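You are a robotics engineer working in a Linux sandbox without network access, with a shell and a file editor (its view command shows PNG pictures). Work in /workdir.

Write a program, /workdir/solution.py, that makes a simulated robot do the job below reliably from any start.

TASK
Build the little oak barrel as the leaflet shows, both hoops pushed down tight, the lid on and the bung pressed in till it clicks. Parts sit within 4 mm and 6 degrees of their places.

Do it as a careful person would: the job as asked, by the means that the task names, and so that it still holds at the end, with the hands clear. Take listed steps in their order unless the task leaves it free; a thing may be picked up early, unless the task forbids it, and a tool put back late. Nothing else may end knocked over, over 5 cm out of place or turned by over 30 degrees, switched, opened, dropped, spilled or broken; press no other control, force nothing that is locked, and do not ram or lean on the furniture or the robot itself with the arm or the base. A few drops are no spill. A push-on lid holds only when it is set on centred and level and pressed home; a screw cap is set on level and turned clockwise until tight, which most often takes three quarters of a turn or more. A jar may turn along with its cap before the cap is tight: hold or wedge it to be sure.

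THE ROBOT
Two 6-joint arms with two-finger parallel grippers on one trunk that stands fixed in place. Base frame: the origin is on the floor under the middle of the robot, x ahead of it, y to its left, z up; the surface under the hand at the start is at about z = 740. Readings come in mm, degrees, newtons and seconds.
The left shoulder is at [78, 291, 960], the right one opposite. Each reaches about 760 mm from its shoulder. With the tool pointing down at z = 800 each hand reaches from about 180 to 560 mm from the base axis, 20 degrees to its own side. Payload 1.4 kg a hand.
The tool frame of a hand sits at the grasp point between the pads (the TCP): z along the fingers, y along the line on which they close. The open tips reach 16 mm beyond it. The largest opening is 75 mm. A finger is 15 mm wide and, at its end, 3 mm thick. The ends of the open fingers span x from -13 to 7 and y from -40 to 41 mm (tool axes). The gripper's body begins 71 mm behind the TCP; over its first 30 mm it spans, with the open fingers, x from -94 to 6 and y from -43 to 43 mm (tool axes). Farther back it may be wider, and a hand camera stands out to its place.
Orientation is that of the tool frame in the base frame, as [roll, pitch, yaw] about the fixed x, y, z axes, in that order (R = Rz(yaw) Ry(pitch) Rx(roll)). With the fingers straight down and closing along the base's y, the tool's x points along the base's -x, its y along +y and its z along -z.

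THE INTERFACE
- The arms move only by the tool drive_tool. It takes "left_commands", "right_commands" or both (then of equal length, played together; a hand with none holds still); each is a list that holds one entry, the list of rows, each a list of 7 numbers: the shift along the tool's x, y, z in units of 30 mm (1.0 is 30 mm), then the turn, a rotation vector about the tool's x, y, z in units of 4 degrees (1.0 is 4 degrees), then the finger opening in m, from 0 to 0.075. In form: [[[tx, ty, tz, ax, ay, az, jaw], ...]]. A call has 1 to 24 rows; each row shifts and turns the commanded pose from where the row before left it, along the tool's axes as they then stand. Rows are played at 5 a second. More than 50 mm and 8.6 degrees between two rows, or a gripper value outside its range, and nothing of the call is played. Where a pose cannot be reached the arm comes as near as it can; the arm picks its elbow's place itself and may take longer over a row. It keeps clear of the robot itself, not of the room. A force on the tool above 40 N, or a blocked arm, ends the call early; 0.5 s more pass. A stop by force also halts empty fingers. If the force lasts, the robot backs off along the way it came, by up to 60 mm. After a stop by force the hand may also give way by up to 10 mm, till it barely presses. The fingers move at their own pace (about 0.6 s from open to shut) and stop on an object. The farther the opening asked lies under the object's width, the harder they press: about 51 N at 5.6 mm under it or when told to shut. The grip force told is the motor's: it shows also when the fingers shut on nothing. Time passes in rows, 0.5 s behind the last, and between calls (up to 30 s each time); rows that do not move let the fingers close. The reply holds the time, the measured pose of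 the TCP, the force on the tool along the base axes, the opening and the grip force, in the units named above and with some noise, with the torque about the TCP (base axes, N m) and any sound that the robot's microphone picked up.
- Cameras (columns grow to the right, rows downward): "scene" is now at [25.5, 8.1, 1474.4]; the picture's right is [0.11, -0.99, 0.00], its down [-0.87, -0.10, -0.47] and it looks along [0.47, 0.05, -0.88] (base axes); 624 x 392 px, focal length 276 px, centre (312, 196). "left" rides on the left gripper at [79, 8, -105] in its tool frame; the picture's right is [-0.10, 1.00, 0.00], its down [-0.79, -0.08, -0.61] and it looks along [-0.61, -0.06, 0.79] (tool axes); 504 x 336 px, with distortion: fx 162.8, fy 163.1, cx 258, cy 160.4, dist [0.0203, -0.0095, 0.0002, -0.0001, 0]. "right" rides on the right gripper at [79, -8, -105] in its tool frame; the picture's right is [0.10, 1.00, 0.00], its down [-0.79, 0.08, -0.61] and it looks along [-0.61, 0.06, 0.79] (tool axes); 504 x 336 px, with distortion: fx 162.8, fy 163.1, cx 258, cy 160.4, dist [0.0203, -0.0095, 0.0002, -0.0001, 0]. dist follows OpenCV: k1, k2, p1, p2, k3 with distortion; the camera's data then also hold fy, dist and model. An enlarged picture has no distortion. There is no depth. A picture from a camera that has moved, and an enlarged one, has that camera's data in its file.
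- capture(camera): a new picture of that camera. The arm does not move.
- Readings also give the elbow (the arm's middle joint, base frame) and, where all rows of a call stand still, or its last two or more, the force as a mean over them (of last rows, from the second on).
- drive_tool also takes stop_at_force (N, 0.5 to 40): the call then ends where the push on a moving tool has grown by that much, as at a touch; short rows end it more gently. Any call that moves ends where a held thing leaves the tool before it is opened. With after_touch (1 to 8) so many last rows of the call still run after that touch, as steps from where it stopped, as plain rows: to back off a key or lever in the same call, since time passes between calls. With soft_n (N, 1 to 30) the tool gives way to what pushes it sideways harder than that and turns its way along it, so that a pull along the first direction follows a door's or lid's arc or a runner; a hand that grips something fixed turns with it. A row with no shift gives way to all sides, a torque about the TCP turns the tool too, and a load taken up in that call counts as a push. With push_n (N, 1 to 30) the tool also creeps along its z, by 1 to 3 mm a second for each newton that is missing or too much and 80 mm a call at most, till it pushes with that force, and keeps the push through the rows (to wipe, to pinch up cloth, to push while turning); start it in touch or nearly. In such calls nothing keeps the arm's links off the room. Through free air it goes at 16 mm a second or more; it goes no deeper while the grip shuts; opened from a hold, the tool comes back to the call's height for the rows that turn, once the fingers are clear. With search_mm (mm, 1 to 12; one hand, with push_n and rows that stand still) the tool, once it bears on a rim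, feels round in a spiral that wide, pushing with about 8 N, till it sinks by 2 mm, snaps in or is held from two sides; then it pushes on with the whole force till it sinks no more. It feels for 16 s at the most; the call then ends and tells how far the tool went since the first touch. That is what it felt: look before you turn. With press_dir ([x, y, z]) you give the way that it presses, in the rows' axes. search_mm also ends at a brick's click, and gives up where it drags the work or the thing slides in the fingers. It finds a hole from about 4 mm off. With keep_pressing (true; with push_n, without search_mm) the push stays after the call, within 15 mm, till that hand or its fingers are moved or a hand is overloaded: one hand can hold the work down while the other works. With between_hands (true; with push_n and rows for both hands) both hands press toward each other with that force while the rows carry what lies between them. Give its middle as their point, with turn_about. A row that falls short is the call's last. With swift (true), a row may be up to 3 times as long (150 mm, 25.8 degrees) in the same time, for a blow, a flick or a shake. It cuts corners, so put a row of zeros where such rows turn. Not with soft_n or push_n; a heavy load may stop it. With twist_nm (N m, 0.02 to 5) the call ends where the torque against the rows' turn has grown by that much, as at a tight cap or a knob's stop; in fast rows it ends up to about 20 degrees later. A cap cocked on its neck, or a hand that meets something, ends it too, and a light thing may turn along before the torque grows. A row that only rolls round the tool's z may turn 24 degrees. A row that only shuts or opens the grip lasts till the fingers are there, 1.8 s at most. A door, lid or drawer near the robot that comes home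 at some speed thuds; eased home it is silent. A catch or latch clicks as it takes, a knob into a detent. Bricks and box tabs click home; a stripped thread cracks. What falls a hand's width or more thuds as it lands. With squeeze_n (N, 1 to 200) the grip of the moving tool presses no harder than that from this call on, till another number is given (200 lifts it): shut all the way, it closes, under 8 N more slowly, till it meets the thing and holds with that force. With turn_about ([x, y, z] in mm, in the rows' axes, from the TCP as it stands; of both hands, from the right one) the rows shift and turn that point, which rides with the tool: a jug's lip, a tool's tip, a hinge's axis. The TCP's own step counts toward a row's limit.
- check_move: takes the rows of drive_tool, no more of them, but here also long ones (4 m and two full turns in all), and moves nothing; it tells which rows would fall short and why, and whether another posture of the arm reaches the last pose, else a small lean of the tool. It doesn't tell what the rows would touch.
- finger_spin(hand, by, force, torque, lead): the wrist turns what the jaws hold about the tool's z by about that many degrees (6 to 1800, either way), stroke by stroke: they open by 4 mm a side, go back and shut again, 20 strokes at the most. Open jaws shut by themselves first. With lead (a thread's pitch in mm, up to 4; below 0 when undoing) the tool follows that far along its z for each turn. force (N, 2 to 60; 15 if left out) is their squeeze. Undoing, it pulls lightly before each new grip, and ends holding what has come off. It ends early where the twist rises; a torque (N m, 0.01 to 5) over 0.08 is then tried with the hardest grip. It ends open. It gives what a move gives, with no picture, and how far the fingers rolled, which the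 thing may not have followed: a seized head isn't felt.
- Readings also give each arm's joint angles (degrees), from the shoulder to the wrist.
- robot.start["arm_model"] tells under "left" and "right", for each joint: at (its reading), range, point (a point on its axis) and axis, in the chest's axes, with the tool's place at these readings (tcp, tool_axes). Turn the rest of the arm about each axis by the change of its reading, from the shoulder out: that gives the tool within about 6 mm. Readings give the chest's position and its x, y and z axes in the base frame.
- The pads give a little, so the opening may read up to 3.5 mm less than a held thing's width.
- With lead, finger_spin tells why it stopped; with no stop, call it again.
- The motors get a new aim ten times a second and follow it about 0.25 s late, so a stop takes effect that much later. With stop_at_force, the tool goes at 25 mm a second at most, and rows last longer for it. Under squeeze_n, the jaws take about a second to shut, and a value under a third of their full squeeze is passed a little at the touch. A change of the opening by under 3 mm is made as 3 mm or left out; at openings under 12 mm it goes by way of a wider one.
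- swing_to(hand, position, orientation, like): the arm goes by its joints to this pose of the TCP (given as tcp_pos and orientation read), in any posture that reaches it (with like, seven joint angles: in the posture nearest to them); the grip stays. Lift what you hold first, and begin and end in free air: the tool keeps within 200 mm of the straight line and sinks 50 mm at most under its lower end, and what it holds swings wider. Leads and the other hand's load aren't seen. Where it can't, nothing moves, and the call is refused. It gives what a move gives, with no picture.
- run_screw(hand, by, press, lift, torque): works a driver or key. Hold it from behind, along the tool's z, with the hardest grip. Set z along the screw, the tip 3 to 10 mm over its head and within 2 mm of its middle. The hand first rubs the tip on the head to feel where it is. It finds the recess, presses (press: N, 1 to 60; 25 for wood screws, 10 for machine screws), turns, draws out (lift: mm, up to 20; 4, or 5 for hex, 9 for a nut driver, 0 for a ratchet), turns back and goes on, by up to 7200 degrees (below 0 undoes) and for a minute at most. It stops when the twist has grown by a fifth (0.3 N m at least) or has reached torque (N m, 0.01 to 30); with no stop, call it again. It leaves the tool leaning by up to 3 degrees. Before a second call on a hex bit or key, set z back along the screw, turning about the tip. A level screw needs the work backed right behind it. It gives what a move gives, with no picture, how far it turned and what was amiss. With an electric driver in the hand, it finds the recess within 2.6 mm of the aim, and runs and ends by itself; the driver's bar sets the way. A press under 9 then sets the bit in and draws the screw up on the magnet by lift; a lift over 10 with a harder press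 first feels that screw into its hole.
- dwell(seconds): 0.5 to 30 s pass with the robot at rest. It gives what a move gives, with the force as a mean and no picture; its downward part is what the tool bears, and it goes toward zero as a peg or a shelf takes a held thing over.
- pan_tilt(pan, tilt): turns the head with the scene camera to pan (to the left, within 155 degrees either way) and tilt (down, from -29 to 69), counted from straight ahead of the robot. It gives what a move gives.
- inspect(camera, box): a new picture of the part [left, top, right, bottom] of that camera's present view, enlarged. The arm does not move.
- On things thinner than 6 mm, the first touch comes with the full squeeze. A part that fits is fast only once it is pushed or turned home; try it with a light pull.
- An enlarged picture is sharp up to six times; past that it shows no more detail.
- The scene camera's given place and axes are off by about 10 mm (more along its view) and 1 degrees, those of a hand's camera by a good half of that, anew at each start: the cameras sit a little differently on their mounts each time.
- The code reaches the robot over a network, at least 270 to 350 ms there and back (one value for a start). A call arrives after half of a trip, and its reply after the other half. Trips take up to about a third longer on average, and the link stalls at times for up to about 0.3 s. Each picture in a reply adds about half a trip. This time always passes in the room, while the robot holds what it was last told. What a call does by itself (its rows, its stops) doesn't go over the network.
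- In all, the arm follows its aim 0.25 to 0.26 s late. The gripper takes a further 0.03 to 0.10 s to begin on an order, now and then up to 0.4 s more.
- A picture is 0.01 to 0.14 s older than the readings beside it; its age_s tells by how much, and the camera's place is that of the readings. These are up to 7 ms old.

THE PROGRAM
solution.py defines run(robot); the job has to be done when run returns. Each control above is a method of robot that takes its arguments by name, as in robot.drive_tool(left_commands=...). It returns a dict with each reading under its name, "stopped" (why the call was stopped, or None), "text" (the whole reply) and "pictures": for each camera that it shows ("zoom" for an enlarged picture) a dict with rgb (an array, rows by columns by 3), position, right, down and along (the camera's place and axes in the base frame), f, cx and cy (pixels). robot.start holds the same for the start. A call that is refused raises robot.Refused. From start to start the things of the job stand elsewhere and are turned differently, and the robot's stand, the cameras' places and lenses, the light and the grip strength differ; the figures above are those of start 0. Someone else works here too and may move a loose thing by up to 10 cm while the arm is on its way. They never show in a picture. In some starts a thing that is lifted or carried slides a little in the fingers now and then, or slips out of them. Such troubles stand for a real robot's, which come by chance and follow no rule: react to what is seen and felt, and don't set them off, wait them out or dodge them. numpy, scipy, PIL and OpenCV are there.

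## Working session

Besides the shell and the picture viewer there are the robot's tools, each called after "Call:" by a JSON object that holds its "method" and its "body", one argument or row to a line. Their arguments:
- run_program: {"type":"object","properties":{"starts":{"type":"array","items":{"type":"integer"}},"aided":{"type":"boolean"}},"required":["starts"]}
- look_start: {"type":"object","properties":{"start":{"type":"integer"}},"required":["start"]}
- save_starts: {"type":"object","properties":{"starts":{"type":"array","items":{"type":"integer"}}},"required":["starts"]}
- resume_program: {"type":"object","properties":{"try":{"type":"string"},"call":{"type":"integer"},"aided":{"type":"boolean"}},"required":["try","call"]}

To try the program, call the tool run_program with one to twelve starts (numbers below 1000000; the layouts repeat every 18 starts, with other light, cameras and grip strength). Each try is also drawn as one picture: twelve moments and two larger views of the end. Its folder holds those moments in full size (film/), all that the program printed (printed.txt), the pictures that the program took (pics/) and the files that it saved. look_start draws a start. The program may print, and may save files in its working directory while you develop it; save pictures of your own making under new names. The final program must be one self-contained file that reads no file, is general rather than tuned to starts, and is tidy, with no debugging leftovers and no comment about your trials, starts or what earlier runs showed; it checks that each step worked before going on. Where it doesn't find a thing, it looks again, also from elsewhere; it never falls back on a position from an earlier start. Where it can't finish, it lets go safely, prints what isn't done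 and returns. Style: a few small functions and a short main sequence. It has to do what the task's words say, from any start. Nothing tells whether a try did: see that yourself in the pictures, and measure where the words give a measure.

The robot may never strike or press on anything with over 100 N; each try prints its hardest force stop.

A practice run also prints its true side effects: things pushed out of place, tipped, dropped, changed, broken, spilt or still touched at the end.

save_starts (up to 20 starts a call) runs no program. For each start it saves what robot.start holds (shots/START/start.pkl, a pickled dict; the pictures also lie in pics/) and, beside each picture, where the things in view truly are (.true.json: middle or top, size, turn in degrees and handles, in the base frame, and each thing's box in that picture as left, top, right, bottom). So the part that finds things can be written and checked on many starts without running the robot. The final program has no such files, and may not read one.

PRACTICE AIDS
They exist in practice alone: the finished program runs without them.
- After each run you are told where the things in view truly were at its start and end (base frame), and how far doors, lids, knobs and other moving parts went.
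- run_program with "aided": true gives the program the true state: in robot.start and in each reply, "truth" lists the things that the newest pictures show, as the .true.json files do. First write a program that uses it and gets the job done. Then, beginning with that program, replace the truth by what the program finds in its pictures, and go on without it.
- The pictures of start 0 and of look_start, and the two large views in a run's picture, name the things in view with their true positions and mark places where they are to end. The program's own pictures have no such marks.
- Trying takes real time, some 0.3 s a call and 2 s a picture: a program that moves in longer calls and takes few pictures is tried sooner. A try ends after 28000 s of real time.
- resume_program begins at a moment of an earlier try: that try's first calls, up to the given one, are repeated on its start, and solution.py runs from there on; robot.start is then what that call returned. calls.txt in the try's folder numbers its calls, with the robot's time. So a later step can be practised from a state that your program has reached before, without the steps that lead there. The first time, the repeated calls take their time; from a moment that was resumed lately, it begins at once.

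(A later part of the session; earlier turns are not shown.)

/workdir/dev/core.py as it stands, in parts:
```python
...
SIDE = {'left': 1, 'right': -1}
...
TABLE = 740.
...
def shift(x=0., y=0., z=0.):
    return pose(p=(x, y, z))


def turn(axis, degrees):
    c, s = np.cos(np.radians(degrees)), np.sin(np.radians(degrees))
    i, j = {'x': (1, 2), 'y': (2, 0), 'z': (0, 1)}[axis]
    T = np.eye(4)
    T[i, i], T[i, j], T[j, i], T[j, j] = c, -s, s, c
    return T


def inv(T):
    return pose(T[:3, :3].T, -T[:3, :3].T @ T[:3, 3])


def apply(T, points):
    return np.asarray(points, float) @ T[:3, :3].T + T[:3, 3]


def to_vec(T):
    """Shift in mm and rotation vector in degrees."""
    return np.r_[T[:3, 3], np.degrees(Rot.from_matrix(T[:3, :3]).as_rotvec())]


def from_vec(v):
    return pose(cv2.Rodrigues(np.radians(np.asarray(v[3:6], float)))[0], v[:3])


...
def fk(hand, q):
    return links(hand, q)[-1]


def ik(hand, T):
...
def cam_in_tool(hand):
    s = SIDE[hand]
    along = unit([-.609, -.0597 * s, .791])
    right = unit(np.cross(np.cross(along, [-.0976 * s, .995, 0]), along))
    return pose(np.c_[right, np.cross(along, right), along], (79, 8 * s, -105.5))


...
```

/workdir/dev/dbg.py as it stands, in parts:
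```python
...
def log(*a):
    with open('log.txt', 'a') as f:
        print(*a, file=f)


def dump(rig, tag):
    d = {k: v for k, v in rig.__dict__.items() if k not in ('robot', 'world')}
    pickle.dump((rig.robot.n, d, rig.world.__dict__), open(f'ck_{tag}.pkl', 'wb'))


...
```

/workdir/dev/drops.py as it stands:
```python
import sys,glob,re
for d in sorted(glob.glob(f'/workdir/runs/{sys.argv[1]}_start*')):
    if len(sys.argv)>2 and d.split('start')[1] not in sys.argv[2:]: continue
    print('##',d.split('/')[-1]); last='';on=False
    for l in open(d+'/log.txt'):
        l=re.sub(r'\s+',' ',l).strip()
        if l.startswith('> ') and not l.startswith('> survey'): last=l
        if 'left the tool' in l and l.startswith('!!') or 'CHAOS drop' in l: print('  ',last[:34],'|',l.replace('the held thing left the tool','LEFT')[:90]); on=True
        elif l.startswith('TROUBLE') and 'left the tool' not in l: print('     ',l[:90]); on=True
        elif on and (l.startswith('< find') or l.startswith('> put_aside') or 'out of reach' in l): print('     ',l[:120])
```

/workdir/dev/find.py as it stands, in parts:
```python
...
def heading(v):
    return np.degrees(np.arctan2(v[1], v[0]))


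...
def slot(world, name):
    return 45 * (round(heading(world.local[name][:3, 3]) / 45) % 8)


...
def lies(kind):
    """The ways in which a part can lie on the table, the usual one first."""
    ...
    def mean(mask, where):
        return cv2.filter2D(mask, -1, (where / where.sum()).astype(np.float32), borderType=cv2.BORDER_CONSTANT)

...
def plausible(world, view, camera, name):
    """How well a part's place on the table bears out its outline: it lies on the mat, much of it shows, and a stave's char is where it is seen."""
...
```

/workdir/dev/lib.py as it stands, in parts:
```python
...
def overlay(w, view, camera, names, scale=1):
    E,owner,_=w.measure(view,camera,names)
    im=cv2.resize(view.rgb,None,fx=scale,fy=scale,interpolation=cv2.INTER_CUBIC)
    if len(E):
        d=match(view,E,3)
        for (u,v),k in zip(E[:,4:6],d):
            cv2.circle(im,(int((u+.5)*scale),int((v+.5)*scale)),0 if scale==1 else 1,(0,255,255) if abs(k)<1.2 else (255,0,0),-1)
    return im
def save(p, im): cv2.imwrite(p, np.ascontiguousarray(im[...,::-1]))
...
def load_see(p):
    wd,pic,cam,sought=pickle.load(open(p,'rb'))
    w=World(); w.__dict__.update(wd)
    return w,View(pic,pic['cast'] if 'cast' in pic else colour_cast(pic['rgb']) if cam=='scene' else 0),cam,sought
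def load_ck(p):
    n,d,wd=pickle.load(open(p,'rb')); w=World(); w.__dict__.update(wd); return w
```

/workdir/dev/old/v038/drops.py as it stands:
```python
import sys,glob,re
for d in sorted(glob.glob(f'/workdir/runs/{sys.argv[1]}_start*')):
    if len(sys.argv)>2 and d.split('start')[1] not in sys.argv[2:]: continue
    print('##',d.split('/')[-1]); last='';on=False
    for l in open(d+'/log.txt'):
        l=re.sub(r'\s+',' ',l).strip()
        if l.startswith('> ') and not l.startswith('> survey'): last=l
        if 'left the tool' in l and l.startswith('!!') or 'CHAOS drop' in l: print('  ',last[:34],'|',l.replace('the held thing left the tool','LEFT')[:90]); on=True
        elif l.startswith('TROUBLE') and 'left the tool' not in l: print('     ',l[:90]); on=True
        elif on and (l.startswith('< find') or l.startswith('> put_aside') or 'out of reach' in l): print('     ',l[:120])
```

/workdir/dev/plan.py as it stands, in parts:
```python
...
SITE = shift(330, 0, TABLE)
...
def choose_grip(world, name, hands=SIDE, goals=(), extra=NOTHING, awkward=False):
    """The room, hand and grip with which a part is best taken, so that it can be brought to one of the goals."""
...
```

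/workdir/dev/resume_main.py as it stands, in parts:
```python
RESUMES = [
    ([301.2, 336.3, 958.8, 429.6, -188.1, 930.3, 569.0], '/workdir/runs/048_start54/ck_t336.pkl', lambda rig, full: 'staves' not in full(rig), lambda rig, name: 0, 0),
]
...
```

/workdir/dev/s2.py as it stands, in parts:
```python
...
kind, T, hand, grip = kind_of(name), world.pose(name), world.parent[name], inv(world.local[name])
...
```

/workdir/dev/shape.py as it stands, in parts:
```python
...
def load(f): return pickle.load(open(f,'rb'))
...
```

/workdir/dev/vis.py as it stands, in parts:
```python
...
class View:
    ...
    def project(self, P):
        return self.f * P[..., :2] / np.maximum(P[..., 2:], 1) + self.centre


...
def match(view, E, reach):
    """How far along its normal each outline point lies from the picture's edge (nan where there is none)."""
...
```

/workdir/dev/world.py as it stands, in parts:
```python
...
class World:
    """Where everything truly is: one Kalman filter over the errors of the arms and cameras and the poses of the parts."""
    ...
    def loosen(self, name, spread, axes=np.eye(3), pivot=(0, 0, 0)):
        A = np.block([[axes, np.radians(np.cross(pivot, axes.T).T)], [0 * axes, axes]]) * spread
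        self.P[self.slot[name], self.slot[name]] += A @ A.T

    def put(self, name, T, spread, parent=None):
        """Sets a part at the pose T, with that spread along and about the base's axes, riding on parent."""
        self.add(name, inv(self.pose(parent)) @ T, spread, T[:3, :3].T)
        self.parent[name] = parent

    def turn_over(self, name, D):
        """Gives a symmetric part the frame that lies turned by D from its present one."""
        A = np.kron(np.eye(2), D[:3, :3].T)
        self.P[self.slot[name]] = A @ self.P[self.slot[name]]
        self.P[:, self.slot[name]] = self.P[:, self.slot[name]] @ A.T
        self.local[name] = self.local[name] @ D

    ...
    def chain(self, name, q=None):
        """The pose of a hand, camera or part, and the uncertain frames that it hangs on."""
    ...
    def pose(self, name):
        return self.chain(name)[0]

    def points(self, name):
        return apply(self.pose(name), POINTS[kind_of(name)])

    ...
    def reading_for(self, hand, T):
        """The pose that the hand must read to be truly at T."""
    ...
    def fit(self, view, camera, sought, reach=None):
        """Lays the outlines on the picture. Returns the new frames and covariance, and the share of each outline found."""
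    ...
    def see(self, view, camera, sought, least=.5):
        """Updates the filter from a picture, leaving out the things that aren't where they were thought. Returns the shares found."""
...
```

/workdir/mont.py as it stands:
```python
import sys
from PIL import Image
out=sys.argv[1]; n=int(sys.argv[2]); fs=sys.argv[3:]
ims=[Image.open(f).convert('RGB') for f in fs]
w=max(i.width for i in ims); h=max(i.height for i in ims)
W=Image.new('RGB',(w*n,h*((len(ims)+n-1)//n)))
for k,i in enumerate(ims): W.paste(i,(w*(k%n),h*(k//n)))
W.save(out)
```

```bash
cd /workdir; f=runs/052_start1002/log.txt; n=$(grep -n "TROUBLE \[210\]" $f | cut -d: -f1); sed -n "$((n-12)),$((n+18))p" $f | grep -v "scene:" | cut -c1-170; echo; f=runs/052_start1008/log.txt; n=$(grep -n "TROUBLE \[105\]" $f | cut -d: -f1); sed -n "$((n-8)),$((n))p" $f | cut -c1-170; echo; f=runs/052_start1011/log.txt; n=$(grep -n "TROUBLE \[628\]" $f | cut -d: -f1); sed -n "$((n)),$((n+52))p" $f | cut -c1-170; python3 dev/drops.py 052 1003 1009 | cut -c1-150 | tail -42 | awk '!(/TROUBLE/ && ++c[$3$4$5$6$7]>2)'
```

```text
< find scene stave 7 0.83 None [ 324.1 -126.6  751. ] x [ 0. -0. -1.] z [ 1.   0.2 -0. ]
== staves [203] t=342.0
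> take stave 7
< next_grip stave 7 right [ -6.3  -2.8 -29. ] z [1.  0.2 0. ] tried 1
  [206] right camera: lid 83, s0 67, s3 98, foot 54, s7 76, right 96
  [208] right camera: lid 94, s3 100, foot 77, s7 82, right 91
   !! [209] stopped in row 6 (right hand): touch
    [209] right [ 297.2 -134.1  762.7] short [1.1 1.  5.7] F [1.1, -0.2, 5.0] gap 66.2
   !! [210] stopped in row 3 (right hand): touch
    [210] right [ 297.4 -134.2  762.4] short [1.3 0.8 5.4] F [1.9, -0.7, 4.6] gap 66.2
TROUBLE [210] something is in the way of the right hand 
> survey
< follow_barrel 0.88 [327.7  -7.4 739.4   0.3  -0.2  23.4]
== staves [220] t=367.7
> take stave 7
< next_grip stave 7 right [-6.3 -2.8 67. ] z [1.  0.2 0. ] tried 2
  [223] right camera: lid 52, s0 100, s3 92, foot 50, s7 62
  [225] right camera: lid 50, s0 89, s3 91, foot 50, s7 65, right 100
    [226] right [ 390.1 -118.1  761.9] short [-0.3 -1.6  5. ] F [-1.7, -0.4, 8.8] gap 66.2
    [227] right [ 389.3 -117.6  760.9] short [-1.  -0.9  4. ] F [0.6, 1.1, 19.9] gap 65.9
TROUBLE [227] something is in the way of the right hand 
> survey
< follow_barrel 0.89 [327.7  -7.4 739.6   0.3  -0.3  23.5]

    [97] right [ 326.8 -173.9  760. ] short [-0.4  1.1  0.2] F [-1.3, -1.6, 5.9] gap 44.8
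    [98] right [ 325.8 -173.6  758.9] short  F [-0.6, -0.1, 1.2] gap 66.6
  [100] right camera: s4 100, s1 98, s3 99, right 94
== foot [101] t=168.9
> take foot
< next_grip foot left [40.  44.7 27.6] z [ 0.  -0.3 -0.9] tried 1
  [104] left camera: foot 1, lid 0
< find left camera foot 0.55 NOT FOUND
TROUBLE [105] the foot is not where it was 

TROUBLE [628] the bung is not where it was 
> survey
< follow_barrel 0.74 [328.9   0.4 739.9   0.1   0.2  22. ]
  [637] scene: 
  [637] scene: 
  [637] scene: foot 45, bung 98
== bung [638] t=1112.9
> place_bung bung
> take bung
< next_grip bung right [-1.  0. -7.] z [-0.  0.  1.] tried 2
  [641] right camera: bung 100
  [643] right camera: bung 94, right 53
    [644] right [ 251.9 -158.   778. ] short [-0.2 -0.6  0.9] F [0.5, 0.5, 0.5] gap 45.9
    [645] right [ 251.7 -157.7  778.2] short  F [0.0, -0.2, 0.2] gap 21.3
  [647] right camera: bung 78
> hand_over bung
  [649] right camera: bung 78
  [651] left camera: bung 94/4
  [653] left camera: bung 98
    [655] left [ 377.9  -90.1 1035.8] short  F [0.6, -0.6, 0.5] gap 29.1
    [656] right [ 355.1 -126.2 1033.6] short  F [0.5, -0.2, -0.7] gap 49.2
  [658] right camera: bung 82
  [659] left camera: bung 75
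  [662] left camera: bung 75
  [664] left camera: large 43, small 51, lid 93, bung 76
  [665] scene: s3 73, s5 77, large 69, small 67, lid 86
  [667] left camera: large 58, small 37, lid 89, bung 54
  [669] left camera: large 69, small 38, lid 89, bung 57
    [670] left [327.9   4.5 943.7] short [ 0.9 -3.   3.4] F [-0.5, 1.0, 5.4] gap 29.1
    [671] left [336.2  -7.1 937.9] short [  9.7 -14.8  16.6] F [-4.1, 5.1, 17.2] gap 29.1
    [673] left [327.9   6.  933.6] short  F [-0.3, -1.4, 0.5] gap 42.0
   !! [674] heard: thud
  [675] left camera: lid 93
  [677] scene: s3 78, s5 74, s6 77, foot 31, s4 55, large 48, small 28, lid 81
< leave left bung [ 0.  -0.   4.6  0.   0.   0. ]
== bung [677] t=1191.7
> press_bung bung
  [679] right camera: large 50, small 49, lid 94
    [681] right [326.5  -1.5 935.5] short [-0.   1.3  0.8] F [1.0, 0.1, 0.8] gap 8.7
  [684] right camera: lid 83
  [686] scene: s3 78, s5 71, s6 83, foot 30, s4 62, large 48, small 29, lid 83
< leave right bung [ 0.  -0.   4.6  0.   0.   0. ]
TROUBLE [686] the bung has not clicked 
> survey
< follow_barrel 0.72 [329.2  -0.4 739.9   0.1   0.3  22.3]
  [695] scene: 
  [695] scene: 
  [695] scene: foot 46
== bung [696] t=1226.6
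> press_bung bung
  [698] right camera: large 71, small 52, lid 92
    [700] right [326.3  -2.6 936.7] short [-0.4  0.8  1.8] F [0.6, 0.2, -0.1] gap 8.7
  [703] right camera: lid 85
      < find right camera stave 5 0.57 None [ 384.3 -173.3 751.2] x [-0. -0. 1.] z [-0.7 0.7 0. ]
      < find right camera stave 5 0.55 NOT FOUND
      TROUBLE [316] the stave is not where it was
      < find scene stave 5 0.55 NOT FOUND
      < find left camera stave 5 0.55 NOT FOUND
      < find right camera stave 5 0.56 None [ 383.2 -177.3 751.2] x [-0. -0. 1.] z [-0.7 0.7 0. ]
      < find right camera stave 5 0.55 NOT FOUND
      TROUBLE [336] the stave is not where it was
      < find scene stave 5 0.55 NOT FOUND
      < find left camera stave 5 0.55 NOT FOUND
      < find right camera stave 5 0.58 None [ 383.3 -177.1 751.2] x [-0. 0. 1.] z [-0.7 0.7 -0. ]
      < find right camera stave 5 0.55 NOT FOUND
      < find scene stave 5 0.55 NOT FOUND
      < find left camera stave 5 0.55 NOT FOUND
      < find right camera stave 5 0.58 None [ 383.3 -177.1 751.2] x [-0. 0. 1.] z [-0.7 0.7 -0. ]
      < find right camera stave 5 0.55 NOT FOUND
      < find scene stave 5 0.55 NOT FOUND
      < find left camera stave 5 0.55 NOT FOUND
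      < find right camera stave 5 0.58 None [ 383.1 -176.9 751.2] x [ 0. -0. 1.] z [-0.7 0.7 0. ]
      < find right camera stave 5 0.55 NOT FOUND
## 052_start1009
   > hand_over stave 1 | !! [133] CHAOS drop of stave 1 row 3/15 at [302.6, 218.0, 867.1]
      < find scene stave 1 0.98 None [309.2 276.7 751.2] x [ 0. -0. 1.] z [-1. -0.2 -0. ]
   > hand_over stave 7 | !! [190] CHAOS drop of stave 7 row 13/15 at [320.8, -146.0, 955.5]
      < find scene stave 7 0.91 None [ 361.8 -105.6 751. ] x [-0. 0. -1.] z [ 0.1 -1. -0. ]
      < find right camera stave 7 0.75 None [ 360.5 -111.5 751. ] x [-0. 0. -1.] z [ 0.2 -1. -0. ]
      < find right camera stave 7 0.71 None [ 361.7 -111.6 751. ] x [ 0. 0. -1.] z [ 0.2 -1. -0. ]
      < find right camera stave 7 0.79 None [ 359.5 -104.6 751. ] x [-0. 0. -1.] z [ 0.2 -1. -0. ]
      < find scene stave 7 0.91 None [ 362.1 -106. 751. ] x [-0. 0. -1.] z [ 0.1 -1. -0. ]
      < find right camera stave 7 0.68 None [ 360.6 -112.2 751. ] x [-0. 0. -1.] z [ 0.2 -1. -0. ]
      < find scene stave 7 0.90 None [ 362. -106. 751.] x [-0. 0. -1.] z [ 0.1 -1. -0. ]
      < find right camera stave 7 0.65 None [ 361.1 -112.9 751. ] x [-0. 0. -1.] z [ 0.2 -1. -0. ]
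      < find right camera stave 7 0.68 None [ 361.8 -112. 751. ] x [-0. 0. -1.] z [ 0.2 -1. -0. ]
```

```bash
cd /workdir; ls runs/052_start1009 | grep "^pic[12]" | tr '\n' ' '; ls runs/052_start1003 | grep "^pic[23]" | tr '\n' ' '; cat > dev/v1.py <<'E'
from lib import *
import sys
for p in sys.argv[1:]:
    w,v,c,s=load_see('/workdir/runs/'+p+'.pkl')
    save(f'/tmp/{p.replace("/","_")}.png', v.rgb)
E
grep -n "TROUBLE\|right camera: " runs/052_start1009/log.txt | tail -22 | head -8; grep -n "TROUBLE" runs/052_start1003/log.txt | tail -7 | head -2; python3 mont.py /tmp/m.png 3 runs/052_start1002/o208.jpg runs/052_start1002/o225.jpg runs/052_start1008/o104.jpg runs/052_start1011/o669.jpg runs/052_start1011/o667.jpg runs/052_start1011/o675.jpg
```

```text
pic141.pkl pic142.pkl pic143.pkl pic144.pkl pic198.pkl pic199.pkl pic200.pkl pic201.pkl pic206.pkl pic212.pkl pic213.pkl pic214.pkl pic215.pkl pic220.pkl pic226.pkl pic227.pkl pic228.pkl pic229.pkl pic234.pkl pic240.pkl pic241.pkl pic242.pkl pic243.pkl pic248.pkl pic254.pkl pic255.pkl pic256.pkl pic257.pkl pic262.pkl pic268.pkl pic269.pkl pic270.pkl pic271.pkl pic276.pkl pic270.pkl pic276.pkl pic277.pkl pic278.pkl pic279.pkl pic282.pkl pic285.pkl pic290.pkl pic296.pkl pic297.pkl pic298.pkl pic299.pkl pic302.pkl pic305.pkl pic308.pkl pic311.pkl pic316.pkl pic322.pkl pic323.pkl pic324.pkl pic325.pkl pic328.pkl pic331.pkl pic336.pkl pic342.pkl pic343.pkl pic344.pkl pic345.pkl pic348.pkl pic351.pkl pic356.pkl pic362.pkl pic363.pkl pic364.pkl pic365.pkl pic368.pkl pic371.pkl pic376.pkl pic382.pkl pic383.pkl pic384.pkl pic385.pkl pic388.pkl pic391.pkl pic396.pkl 131:  [160] right camera: large 85, small 87, s0 84, s4 96, s1 95, right 75
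135:  [166] right camera: large 87, small 88, s0 88, s1 62
137:  [169] right camera: foot 74, lid 93, large 89, s2 100, s3 99, s7 80, bung 86, s1 75
138:  [171] right camera: foot 81, lid 92, large 90/3, s2 46, s3 79, s7 82, bung 88, s1 76
139:  [173] right camera: foot 87, lid 96, large 89, s2 12, s7 83, bung 89, s1 78
143:  [178] right camera: foot 80, lid 100, large 88, s2 9, s1 88
148:  [182] right camera: s6 100, s7 100, right 97
149:  [184] right camera: s6 100, s7 100, right 95
224:TROUBLE [270] the stave is not where it was 
240:TROUBLE [290] the stave is not where it was 
```

View /tmp/m.png

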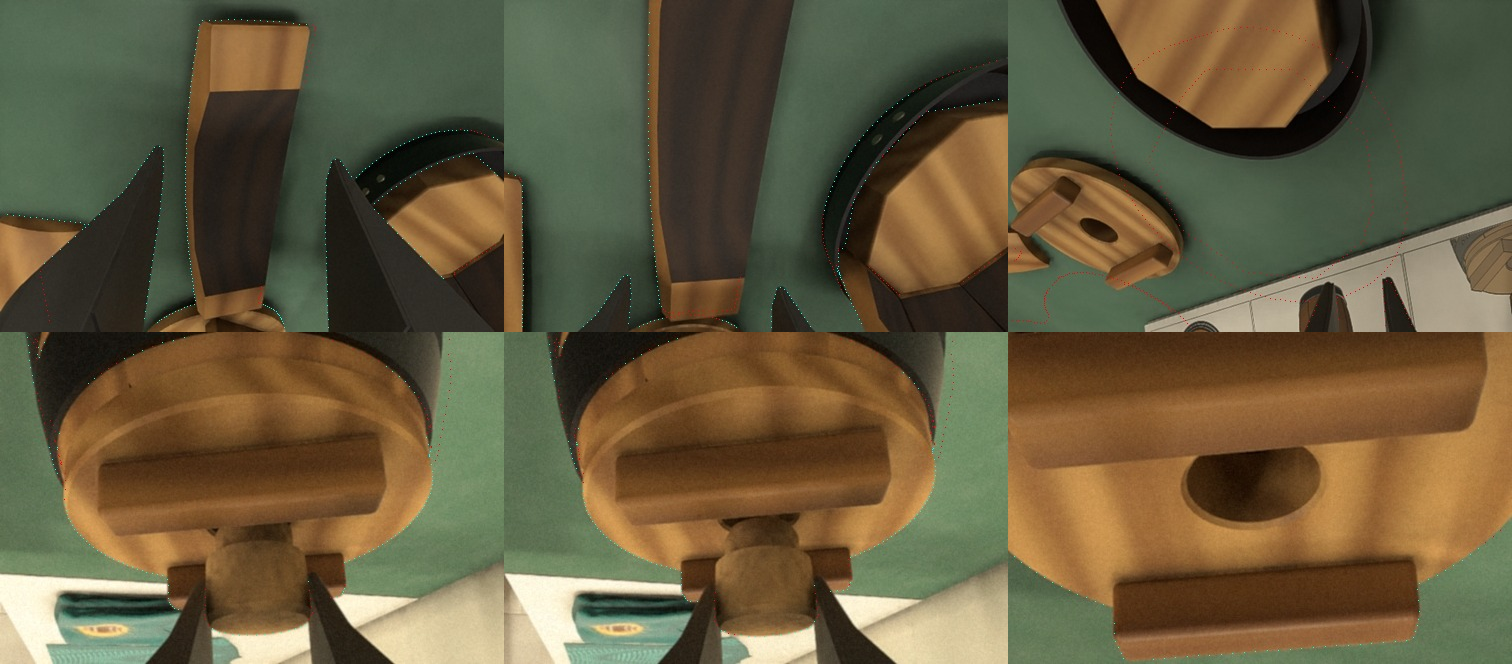

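```bash
cd /workdir/dev; cat > v3.py <<'E'
from lib import *
r='/workdir/runs/052_start1008/'
for ck in ['101','t105']:
    n,d,wd=pickle.load(open(r+f'ck_{ck}.pkl','rb'))
    rp=d['reply']; print(rp['left_joint angles'], wd['q']['left'], rp['left_tcp_pos'], rp['left_orientation'])
    w=World(); w.__dict__.update(wd); print(w.pose('left')[:3,3], fk('left',wd['q']['left'])[:3,3], ik('left',d['read']['left']))
    for k in w.local:
        if k.startswith('left'): print('  ',k,to_vec(w.local[k]), np.sqrt(np.diag(w.P)[w.slot[k]]))
E
python3 v3.py; sed -n 1,30p ../runs/052_start1008/log.txt | grep "camera" | cut -c1-190;  grep "left camera" ../runs/052_start1008/log.txt | tail -5
```

```text
[-6.7, 11.4, 0.0, 98.7, 74.8, 91.7, -5.0] [-6.76 11.35 98.65 74.77 91.72 -4.94] [316.2, 339.2, 955.8] [178.7, -4.9, -178.2]
[308.91 340.17 958.77] [316.2 339.2 955.8] [-6.76 11.35 98.65 74.77 91.72 -4.94]
   left base [-25.5    1.64  -2.98   0.54  -1.23   0.04] [3.8  3.45 4.7  0.22 0.4  0.9 ]
   left 0 [ 0.08  0.11 -0.04 -0.02  0.    0.14] [0.98 0.99 0.99 0.19 0.2  1.01]
   left 1 [ 0.09  0.11 -0.07  0.01  0.39  0.01] [0.99 0.99 0.99 0.19 0.72 0.19]
   left 2 [ 0.05  0.11  0.11 -0.01 -1.4   0.01] [0.99 0.99 0.99 0.2  0.95 0.19]
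   left 3 [-0.04  0.11  0.11  0.01 -2.63  0.01] [0.98 0.99 0.99 0.2  1.08 0.2 ]
   left 4 [-0.04  0.11  0.12  1.94 -0.02  0.02] [0.98 0.99 0.99 0.56 0.2  0.2 ]
   left 5 [-0.18  0.18  0.12  0.04 -0.01  1.68] [0.95 0.97 0.99 0.2  0.2  0.7 ]
   left play [ 0.  0.  0.  0. -0.  0.] [1.   1.   1.   0.25 0.25 0.25]
   left camera [-1.51 -1.89 -8.83 -0.07 -0.56 -0.04] [1.16 0.85 0.65 0.37 0.42 0.27]
[10.0, 74.0, 0.0, 23.5, 78.3, 74.1, -13.0] [ 10.01  73.7   24.    78.04  74.08 -12.98] [545.2, 177.7, 821.6] [-165.4, 7.7, 157.4]
[537.95 175.6  830.19] [545.2 177.7 821.6] [ 10.01  73.7   24.    78.04  74.08 -12.98]
   left base [-25.5    1.64  -2.98   0.54  -1.23   0.04] [3.8  3.45 4.7  0.22 0.4  0.9 ]
   left 0 [ 0.08  0.11 -0.04 -0.02  0.    0.14] [0.98 0.99 0.99 0.19 0.2  1.01]
   left 1 [ 0.09  0.11 -0.07  0.01  0.39  0.01] [0.99 0.99 0.99 0.19 0.72 0.19]
   left 2 [ 0.05  0.11  0.11 -0.01 -1.4   0.01] [0.99 0.99 0.99 0.2  0.95 0.19]
   left 3 [-0.04  0.11  0.11  0.01 -2.63  0.01] [0.98 0.99 0.99 0.2  1.08 0.2 ]
   left 4 [-0.04  0.11  0.12  1.94 -0.02  0.02] [0.98 0.99 0.99 0.56 0.2  0.2 ]
   left 5 [-0.18  0.18  0.12  0.04 -0.01  1.68] [0.95 0.97 0.99 0.2  0.2  0.7 ]
   left play [ 0.  0.  0.  0. -0.  0.] [1.   1.   1.   0.25 0.25 0.25]
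   left camera [-1.51 -1.89 -8.83 -0.07 -0.56 -0.04] [1.16 0.85 0.65 0.37 0.42 0.27]
  [9] left camera: foot 58/37, lid 90/47, large 83/34, small 90/33, s0 92/33, s1 82/37, s2 100/22, s3 82/41, s4 59/38, s5 100/17, s6 100/19, s7 99/14, bung 74/51, left 92/9
  [10] right camera: foot 58/69, large 97/97, small 98/127, s0 72/49, s1 99/36, s2 48/87, s3 99/26, s4 99/18, s6 64/98, bung 72/18, right 91/19
  [12] left camera: foot 68/10, lid 78/12, large 91/10, small 100/9, s0 99/10, s1 90/11, s2 100/9, s3 84/12, s4 81/11, s6 98/8, bung 74/13, left 80, right 73/15
  [13] right camera: foot 71/7, lid 62/4, large 95/10, small 94/13, s0 73/5, s1 99/4, s2 41/9, s3 100/4, s4 100/5, s5 87/12, s6 69/10, s7 80/14, right 87
  [15] left camera: foot 79, large 90, s2 100, s5 99, s6 100, s7 100, left 94
  [16] right camera: lid 95, s1 63, s3 60, s4 99, bung 82, right 91
  [20] right camera: foot 47, s0 100, s1 98, s3 42, right 91
  [22] right camera: foot 18, s0 100, s1 97, s3 76, right 95
  [9] left camera: foot 58/37, lid 90/47, large 83/34, small 90/33, s0 92/33, s1 82/37, s2 100/22, s3 82/41, s4 59/38, s5 100/17, s6 100/19, s7 99/14, bung 74/51, left 92/9
  [12] left camera: foot 68/10, lid 78/12, large 91/10, small 100/9, s0 99/10, s1 90/11, s2 100/9, s3 84/12, s4 81/11, s6 98/8, bung 74/13, left 80, right 73/15
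  [15] left camera: foot 79, large 90, s2 100, s5 99, s6 100, s7 100, left 94
  [104] left camera: foot 1, lid 0
< find left camera foot 0.55 NOT FOUND
```

```bash
cd /workdir/runs/052_start1008; tail -6 calls.txt; ls pics | tail -4; cat pics/$(ls pics | grep json | tail -1) | head -c 900; cd /workdir/dev; cat >> v3.py <<'E'
print('cam from reading', (d['read']['left']@cam_in_tool('left'))[:3,3], (d['read']['left']@cam_in_tool('left'))[:3,2])
w=load_ck(r+'ck_101.pkl')
print({k:to_vec(w.local[k]) for k in ('scene','right base')}, w.pose('foot')[:3,3])
w.turn_over('foot', turn('z', -45 * np.floor(heading(w.pose('foot')[:3, 0]) / 45)))
goal=SITE@turn('z',22.5)
f,h,g=choose_grip(w,'foot',SIDE,[goal]); T=w.pose('foot')@g
print(f,h,T[:3,3])
for z in (0,70):
    G=shift(z=z)@T; R=w.reading_for(h,G); print(ik(h,G),R[:3,3],ik(h,R), w.chain(h,ik(h,R))[0][:3,3] if ik(h,R) is not None else None)
E
python3 v3.py | tail -5
```

```text
101 168.9 s drive_tool
102 169.7 s check_move
103 172.5 s drive_tool
104 172.8 s inspect
105 173.7 s inspect
106 176.9 s drive_tool
128_zoom.json
128_zoom.png
129_zoom.json
129_zoom.png
{"position": [475.7, 243.5, 916.3], "right": [0.4973, 0.8379, -0.2248], "down": [0.6544, -0.1922, 0.7313], "along": [0.5696, -0.5108, -0.6439], "f": 153.0, "cx": 261.1, "cy": 156.4, "age_s": 0.034}cam from reading [473.74 244.64 910.19] [ 0.55 -0.51 -0.66]
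{'scene': array([ 0.87, -5.03,  4.96,  0.75,  0.53,  0.29]), 'right base': array([-0.51,  2.17,  0.49, -0.21, -1.39,  0.05])} [518.07 121.34 739.5 ]
21.80952380952381 left [543.1  175.89 767.07]
[  9.97  62.63  58.27  48.43  72.85 -14.41] [547.77 177.58 757.99] [  9.95  72.29  41.18  60.66  74.08 -12.77] [543.11 175.88 767.08]
[  9.97  58.14  50.7   60.5   72.85 -14.41] [550.5  177.99 827.92] [  9.86  72.92  23.99  77.26  74.07 -12.88] [543.1  175.89 837.06]
```

```bash
cd /workdir/dev; cat > v4.py <<'E'
from lib import *
r='/workdir/runs/052_start1008/'
w,v,c,s=load_see(r+'pic105.pkl')
w0=load_ck(r+'ck_101.pkl'); w.parent['foot']=None
T0=w.pose('left')
a=overlay(w,v,c,[*w.parent,'left'])
for reach in (None,30,60):
    loc,P,sh=w.fit(v,c,[*w.parent,'left'],reach)
    old=w.local; w.local=loc
    print(reach,{k:round(x,2) for k,x in sh.items() if x is not None}, to_vec(inv(T0)@w.pose('left')), w.pose('left')[:3,3])
    for k in w.local:
        if k.startswith('left') and reach==60: print('  ',k,to_vec(w.local[k]))
    b=overlay(w,v,c,[*w.parent,'left'])
    w.local=old
save('/tmp/a.png',np.hstack([a,b]))
for d in sorted(glob.glob('/workdir/runs/0[45][2348]_start*')):
    cks=sorted(glob.glob(d+'/ck_[0-9]*.pkl'))
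    if len(cks)>8:
        w1,w2=load_ck(cks[0]),load_ck(cks[-1])
        print(d[-12:],[ (to_vec(x.local[h+' base'])[:3].round(0), round(to_vec(x.local[h+' 2'])[4],1)) for h in ('left',) for x in (w1,w2)], [ (to_vec(x.local[h+' base'])[:3].round(0), round(to_vec(x.local[h+' 2'])[4],1)) for h in ('right',) for x in (w1,w2)])
E
python3 v4.py | sed 's/np.float64//g; s/array//g' | head -44
```

```text
None {'lid': (0.03), 'large hoop': (0.07), 'stave 4': (0.04), 'bung': (0.0), 'stave 0': (0.0), 'stave 1': (0.15), 'stave 3': (0.07), 'foot': (0.01)} [-1.28 -5.21 -0.19  0.44 -0.04  0.15] [536.72 170.67 831.92]
30 {'lid': (0.05), 'large hoop': (0.09), 'stave 4': (0.07), 'bung': (0.0), 'stave 0': (0.0), 'stave 1': (0.13), 'stave 3': (0.11), 'foot': (0.01)} [-0.39 -5.99 -0.95  0.56  0.05  0.08] [535.51 170.6  832.63]
60 {'lid': (0.05), 'large hoop': (0.09), 'stave 4': (0.07), 'bung': (0.0), 'stave 0': (0.0), 'stave 1': (0.14), 'stave 3': (0.1), 'foot': (0.01)} [-0.43 -6.02 -1.02  0.57  0.05  0.07] [535.52 170.57 832.72]
   left base [-25.45   2.37  -4.49   0.54  -1.26  -0.04]
   left 0 [ 0.11  0.29 -0.07 -0.04  0.   -0.18]
   left 1 [ 0.08  0.29 -0.35  0.17  0.04  0.02]
   left 2 [-0.04  0.29  0.3  -0.09 -1.54 -0.04]
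   left 3 [-0.03  0.29  0.19  0.01 -2.13  0.02]
   left 4 [-0.02  0.23  0.33  2.16 -0.01  0.01]
   left 5 [-0.33  0.35  0.33  0.04 -0.02  1.3 ]
   left play [ 0.07 -0.43 -0.31  0.26  0.07  0.03]
   left camera [-1.36 -1.81 -8.73 -0.02 -0.61 -0.06]
/044_start30 [(([1., 7., 2.]), (0.0)), (([ 2.,  6., -3.]), (0.0))] [(([ 7., -3.,  3.]), (0.3)), (([ 8., -2., -5.]), (0.1))]
/044_start31 [(([ 1.,  5., -0.]), (-0.3)), (([ 1.,  5., -2.]), (0.2))] [(([ 9., -0.,  1.]), (0.4)), (([10.,  1., -1.]), (0.5))]
/044_start32 [(([-5., 11., -2.]), (-1.3)), (([-2., 12., -2.]), (-0.1))] [(([ 1.,  1., -2.]), (-0.7)), (([ 1.,  3., -2.]), (0.0))]
/044_start34 [(([9., 2., 0.]), (-1.0)), (([11.,  1., -3.]), (-0.1))] [(([ 6., -4., -1.]), (-0.4)), (([ 9., -4., -4.]), (0.0))]
/044_start35 [(([-2.,  5., -4.]), (-0.7)), (([-2.,  7.,  2.]), (0.3))] [(([ 0., -3., -4.]), (-0.7)), (([ 0., -6., -4.]), (-0.2))]
/044_start36 [(([-7., -2., -2.]), (-1.3)), (([-5., -4.,  1.]), (-0.3))] [(([ 3., -1., -3.]), (0.4)), (([ 3., -2., -3.]), (0.2))]
/044_start37 [(([ 4.,  4., -1.]), (-0.7)), (([ 6.,  3., -0.]), (-0.3))] [(([ 3., -1., -0.]), (-0.3)), (([ 5.,  3., -3.]), (-0.3))]
/044_start38 [(([-5., 11., -3.]), (-0.6)), (([-4., 11., -1.]), (0.2))] [(([8., 1., 2.]), (-0.0)), (([ 8.,  2., -3.]), (0.0))]
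/044_start39 [(([-13.,   8.,  -1.]), (-1.0)), (([-11.,   9.,  -0.]), (0.0))] [(([9., 0., 3.]), (0.1)), (([11.,  1., -3.]), (-0.0))]
/044_start40 [(([-4.,  5.,  1.]), (-0.6)), (([-5.,  4., -1.]), (-0.0))] [(([ 2., -6.,  2.]), (0.1)), (([ 2., -2., -3.]), (0.4))]
/044_start41 [(([6., 6., 1.]), (-0.4)), (([ 7.,  5., -1.]), (0.3))] [(([ 3.,  0., -1.]), (-0.5)), (([ 3.,  2., -2.]), (-0.0))]
/048_start42 [(([ 3.,  4., -0.]), (-0.4)), (([ 4.,  4., -3.]), (-0.2))] [(([14., -5.,  5.]), (0.8)), (([12., -3., -4.]), (0.3))]
/048_start44 [(([-0.,  2.,  0.]), (-0.6)), (([ 1.,  1., -2.]), (-0.2))] [(([-2., -9.,  0.]), (-0.9)), (([-3., -7., -2.]), (-0.0))]
/048_start45 [(([9., 6., 0.]), (-0.5)), (([11.,  5., -4.]), (-0.2))] [(([ 5., -1., -1.]), (-0.3)), (([ 4., -1., -2.]), (0.1))]
/048_start46 [(([-8., -1., -2.]), (-1.0)), (([-7., -3., -2.]), (-0.3))] [(([-1., -3.,  2.]), (0.4)), (([-1., -2., -5.]), (-0.2))]
/048_start47 [(([ 6., 10., -0.]), (-0.8)), (([7., 8., 0.]), (-0.1))] [(([ 8., -1.,  2.]), (0.1)), (([10.,  1., -3.]), (0.2))]
/048_start48 [(([-2.,  4.,  2.]), (0.1)), (([-1.,  4., -2.]), (-0.0))] [(([ 2., -4.,  2.]), (-0.1)), (([ 4., -3., -4.]), (-0.1))]
/048_start49 [(([ 5., -8.,  0.]), (-0.2)), (([ 7., -9., -3.]), (0.0))] [(([  4., -11.,   0.]), (-0.1)), (([  5., -12.,  -2.]), (0.2))]
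/048_start51 [(([ 0.,  6., -2.]), (-1.5)), (([2., 5., 0.]), (-0.1))] [(([ 6., -0.,  0.]), (-0.3)), (([ 9.,  1., -2.]), (0.0))]
/048_start52 [(([-1.,  7., -1.]), (-0.8)), (([ 1.,  7., -3.]), (-0.3))] [(([ 4.,  0., -1.]), (-0.8)), (([ 7.,  1., -3.]), (-0.1))]
/048_start54 [(([-14.,   5.,  -4.]), (-1.5)), (([-12.,   2.,   1.]), (-0.6))] [(([10.,  5., -3.]), (0.2)), (([12.,  6., -4.]), (-0.0))]
/048_start55 [(([-1.,  5., -2.]), (-1.8)), (([2., 5., 0.]), (-0.1))] [(([-2., -1.,  0.]), (-0.4)), (([ 0.,  1., -2.]), (0.0))]
52_start1000 [(([ 2., -3., -3.]), (-1.1)), (([ 4., -1., -2.]), (-0.3))] [(([12., -2.,  2.]), (0.2)), (([13., -1., -5.]), (-0.1))]
52_start1001 [(([0., 9., 0.]), (-1.1)), (([-0.,  8., -1.]), (-0.3))] [(([ 8., -1.,  2.]), (0.5)), (([ 8.,  2., -5.]), (0.1))]
52_start1002 [(([5., 5., 2.]), (-0.2)), (([ 7.,  5., -3.]), (-0.2))] [(([13., -2.,  2.]), (0.3)), (([16., -1., -3.]), (0.2))]
52_start1003 [(([ 4., -3.,  1.]), (-0.6)), (([ 8., -3., -2.]), (-0.3))] [(([ 0., -9.,  2.]), (-0.2)), (([ 2., -6., -2.]), (-0.1))]
52_start1004 [(([ 0., 10., -2.]), (-1.1)), (([ 2., 13., -2.]), (0.0))] [(([ 2.,  2., -3.]), (-0.9)), (([ 3.,  4., -1.]), (0.1))]
52_start1006 [(([ 9.,  1., -0.]), (-0.5)), (([10.,  3., -3.]), (-0.2))] [(([ 9., -4.,  0.]), (-0.5)), (([ 8., -3., -4.]), (-0.1))]
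52_start1007 [(([-9.,  8., -1.]), (-0.9)), (([-7.,  9.,  1.]), (0.1))] [(([-1., -4., -4.]), (-0.7)), (([ 0., -4., -4.]), (-0.1))]
52_start1009 [(([-5.,  3., -1.]), (-0.9)), (([-4.,  1., -1.]), (-0.4))] [(([ 1., -3.,  1.]), (-0.7)), (([ 3., -1., -2.]), (-0.2))]
52_start1010 [(([-6.,  9., -2.]), (-0.7)), (([-3.,  8., -1.]), (0.2))] [(([11., -1.,  1.]), (0.3)), (([14., -0., -4.]), (0.2))]
52_start1011 [(([-4.,  3., -2.]), (-1.5)), (([-1.,  2., -0.]), (0.1))] [(([10., -6.,  2.]), (0.3)), (([11., -5., -4.]), (-0.0))]
```

View /tmp/a.png

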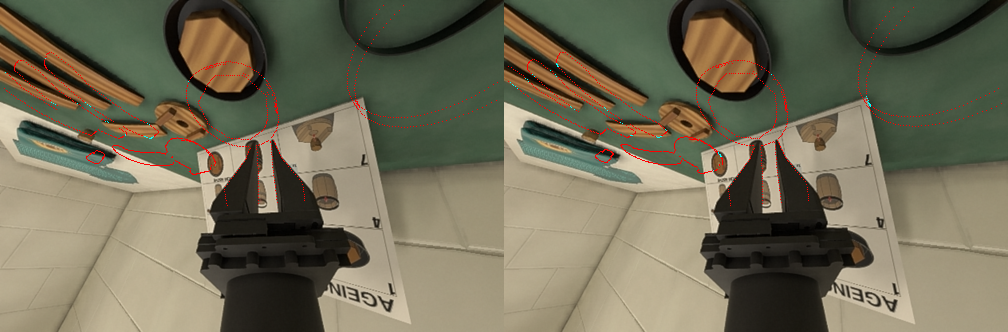

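```bash
cd /workdir/dev; cat > v4.py <<'E'
from lib import *
r='/workdir/runs/052_start1008/'
w,v,c,s=load_see(r+'pic105.pkl')
w.parent['foot']=None
w0=load_ck(r+'ck_101.pkl'); w.local['foot']=w0.local['foot']
T0=w.pose('left'); P0=w.P.copy(); L0=dict(w.local)
best=(0,)
for dz in (-30,0,30):
  for dx in (-40,0,40):
    for pitch in (-12,-6,0):
        w.local=dict(L0); w.P=P0.copy()
        w.local['left play']=from_vec([dx,0,dz,0,pitch,0]); w.loosen('left play',[20,20,20,6,6,6])
        loc,P,sh=w.fit(v,c,[*w.parent],25)
        m=np.mean([x for x in sh.values() if x is not None])
        if m>best[0]: best=(m,loc,sh)
w.local=best[1]; print(best[0],best[2]); print(T0[:3,3],w.pose('left')[:3,3],to_vec(inv(T0)@w.pose('left')), ik('left',w.pose('left')), ik('left',T0), w.q['left'])
print('true-read', to_vec(inv(fk('left',w.q['left']))@w.pose('left')), 'est-read',to_vec(inv(fk('left',w.q['left']))@T0))
b=overlay(w,v,c,[*w.parent,'left'])
ims=[b]+[cv2.imread(r+f'o0{n}.jpg')[...,::-1] for n in ('09','12','15')]
save('/tmp/a.png',np.vstack([np.hstack(ims[:2]),np.hstack(ims[2:])]))
E
python3 v4.py | sed 's/np.float64//g; s/array//g' | head -44
```

```text
0.7366031816192193 {'lid': (0.7650602409638554), 'large hoop': (0.8278688524590164), 'small hoop': None, 'stave 2': None, 'stave 4': (0.7466666666666667), 'stave 5': None, 'stave 6': None, 'stave 7': None, 'bung': (0.704225352112676), 'stave 0': (0.8860759493670886), 'stave 1': (0.6190476190476191), 'stave 3': (0.4528301886792453), 'foot': (0.8910505836575876)}
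[537.95 175.6  830.19] [572.76 171.17 875.2 ] [-42.84   0.98 -37.68  -2.56  -8.93   3.11] [ 10.02  56.16  46.31  58.73  73.05 -14.87] [ 10.12  58.95  50.74  61.21  72.86 -14.5 ] [ 10.01  73.7   24.    78.04  74.08 -12.98]
true-read [-34.88  -8.03 -48.93  -2.36 -13.77   5.99] est-read [ 4.68 -6.92 -7.81  0.1  -4.77  3.  ]
```

View /tmp/a.png

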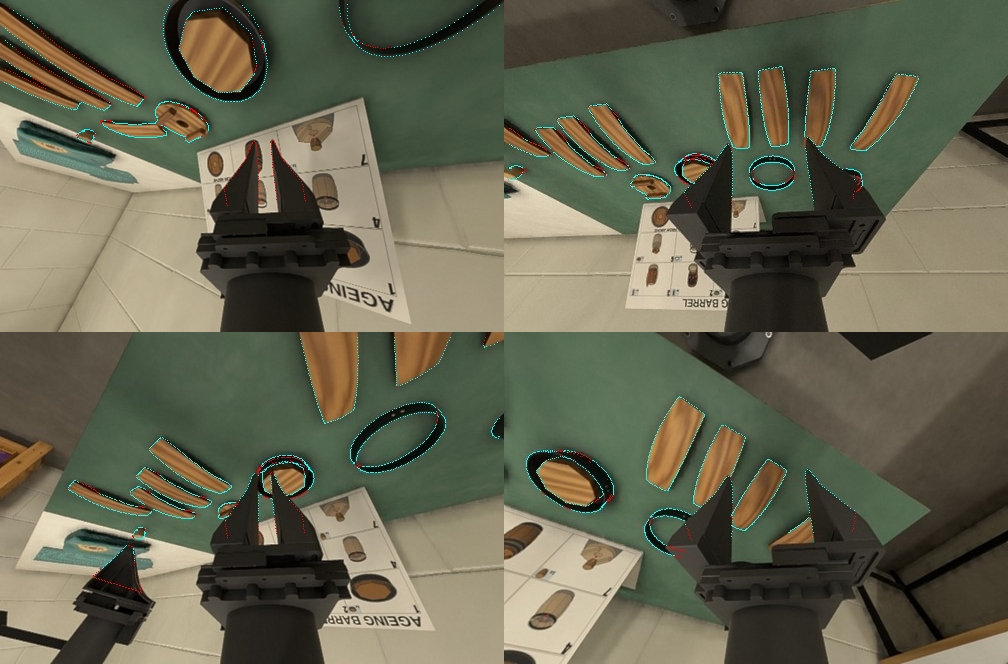

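```bash
cd /workdir/dev; cat > v5.py <<'E'
from lib import *
import re
rows=[]
for d in sorted(glob.glob('/workdir/runs/048_start*')+glob.glob('/workdir/runs/052_start*')+glob.glob('/workdir/runs/044_start*')):
    for l in open(d+'/log.txt'):
        m=re.match(r'\s+\[(\d+)\] (left|right) camera: (.*)',l)
        if not m or int(m[1])<17: continue
        items=[x for x in m[3].split(', ') if x and not x.startswith(('left','right'))]
        if not items: continue
        corr=np.median([int(x.split('/')[1]) if '/' in x else 1 for x in items]); sh=np.max([int(x.split(' ')[1].split('/')[0]) for x in items])
        try: wd=pickle.load(open(f'{d}/see{int(m[1]):03d}.pkl','rb'))[0]
        except Exception: continue
        q=wd['q'][m[2]]
        rows.append((q[1],q[2],corr,sh,d[-9:],int(m[1]),m[2]))
pickle.dump(rows,open('/tmp/rows.pkl','wb'))
A=np.array([r[:4] for r in rows],float)
for a,b in ((0,30),(30,35),(35,40),(40,45),(45,50),(50,60),(60,80),(80,180)):
    k=(A[:,1]>=a)&(A[:,1]<b)
    if k.any(): print(a,b,k.sum(),'corr',np.percentile(A[k,2],[50,90,100]),'lost',(A[k,3]<50).sum())
for r in rows:
    if r[1]<42 or r[2]>9: print(np.round(r[:4],0),r[4:])
E
python3 v5.py | head -60
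```

```text
0 30 1 corr [1. 1. 1.] lost 1
40 45 2 corr [1. 1. 1.] lost 0
45 50 19 corr [1.  2.6 4. ] lost 0
50 60 125 corr [1.  2.8 6. ] lost 0
60 80 972 corr [1. 1. 6.] lost 4
80 180 4045 corr [ 1.   1.  11.5] lost 7
[-32. 156.  10.  95.] ('4_start37', 66, 'right')
[-33. 158.  10.  99.] ('4_start38', 66, 'right')
[-30. 157.  12.  95.] ('4_start40', 82, 'right')
[74. 24.  1.  1.] ('start1008', 104, 'left')
```

```bash
cd /workdir/dev; cat > v6.py <<'E'
from lib import *
ims=[]
for r,name,pics,guess in (('052_start1002','stave 7',['see206','see208','see223','see225'],None),('052_start1009','stave 7',['pic201','pic206'],(361.8,-105.6,-84)),('052_start1003','stave 5',['pic299','pic316'],(384,-173,135))):
  for p in pics:
    w,v,c,s=load_see(f'/workdir/runs/{r}/{p}.pkl')
    if guess:
        w.parent.pop(name,None); w.see(v,c,[*w.parent,'left','right'])
        Ts=[shift(guess[0],guess[1],TABLE+up)@turn('z',guess[2])@turn('y',a)@L for L in lies('stave') for a,up in ((0,0),(-12,7),(12,7))]
    else: Ts=[w.pose(name)]
    best=(0,); L0,P0=dict(w.local),w.P.copy()
    for T in Ts:
        w.local,w.P=dict(L0),P0.copy()
        w.put(name,T,[10,10,8,10,10,10])
        loc,P,sh=w.fit(v,c,[name] if guess else [*w.parent,'right'],12)
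        w.local=loc
        sc=(sh[name] or 0)*plausible(w,v,c,name)
        if sc>best[0]: best=(sc,loc,sh[name])
    w.local=best[1]; T=w.pose(name); print(r,p,round(best[0],2),round(best[2],2),T[:3,3],'x',T[:3,0],'y',T[:3,1],'z',T[:3,2],'lowest',w.points(name)[:,2].min())
    if guess:
        im=overlay(w,v,c,[name]); 
        if c=='scene':
            u=v.project(apply(inv(w.pose(c)),T[:3,3])); im=cv2.getRectSubPix(im,(252,166),tuple(map(float,u))); im=cv2.resize(im,None,fx=2,fy=2,interpolation=cv2.INTER_CUBIC)
        ims.append(im[:332,:504])
save('/tmp/a.png',np.vstack([np.hstack(ims[:2]),np.hstack(ims[2:])]))
E
python3 v6.py
```

```text
052_start1002 see206 0.95 0.97 [ 325.54 -126.76  750.08] x [ 0.08 -0.07 -0.99] y [-0.19  0.98 -0.08] z [0.98 0.19 0.06] lowest 738.4827822607458
052_start1002 see208 0.94 0.96 [ 324.7  -127.03  751.24] x [ 0.08 -0.08 -0.99] y [-0.19  0.98 -0.09] z [0.98 0.19 0.06] lowest 739.6130362219101
052_start1002 see223 0.88 0.9 [ 325.28 -126.91  751.32] x [ 0.05 -0.05 -1.  ] y [-0.2   0.98 -0.06] z [0.98 0.2  0.04] lowest 740.1490461918519
052_start1002 see225 0.98 1.0 [ 324.03 -127.06  752.05] x [ 0.06 -0.05 -1.  ] y [-0.19  0.98 -0.07] z [0.98 0.19 0.05] lowest 740.7646625672153
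052_start1009 pic201 0.96 1.0 [ 358.67 -108.73  760.52] x [-0.01  0.24 -0.97] y [0.97 0.22 0.04] z [ 0.22 -0.95 -0.24] lowest 742.1735895607369
052_start1009 pic206 0.92 1.0 [ 360.79 -107.91  748.7 ] x [-0.    0.11 -0.99] y [0.98 0.2  0.02] z [ 0.2  -0.97 -0.11] lowest 736.122497168956
052_start1003 pic299 0.98 1.0 [ 381.26 -175.72  762.55] x [-0.36 -0.39  0.85] y [-0.6  -0.6  -0.53] z [ 0.72 -0.7  -0.02] lowest 742.8154199226601
052_start1003 pic316 0.98 1.0 [ 383.43 -176.02  760.11] x [-0.37 -0.4   0.83] y [-0.59 -0.59 -0.55] z [ 0.71 -0.7  -0.02] lowest 739.7590817624432
```

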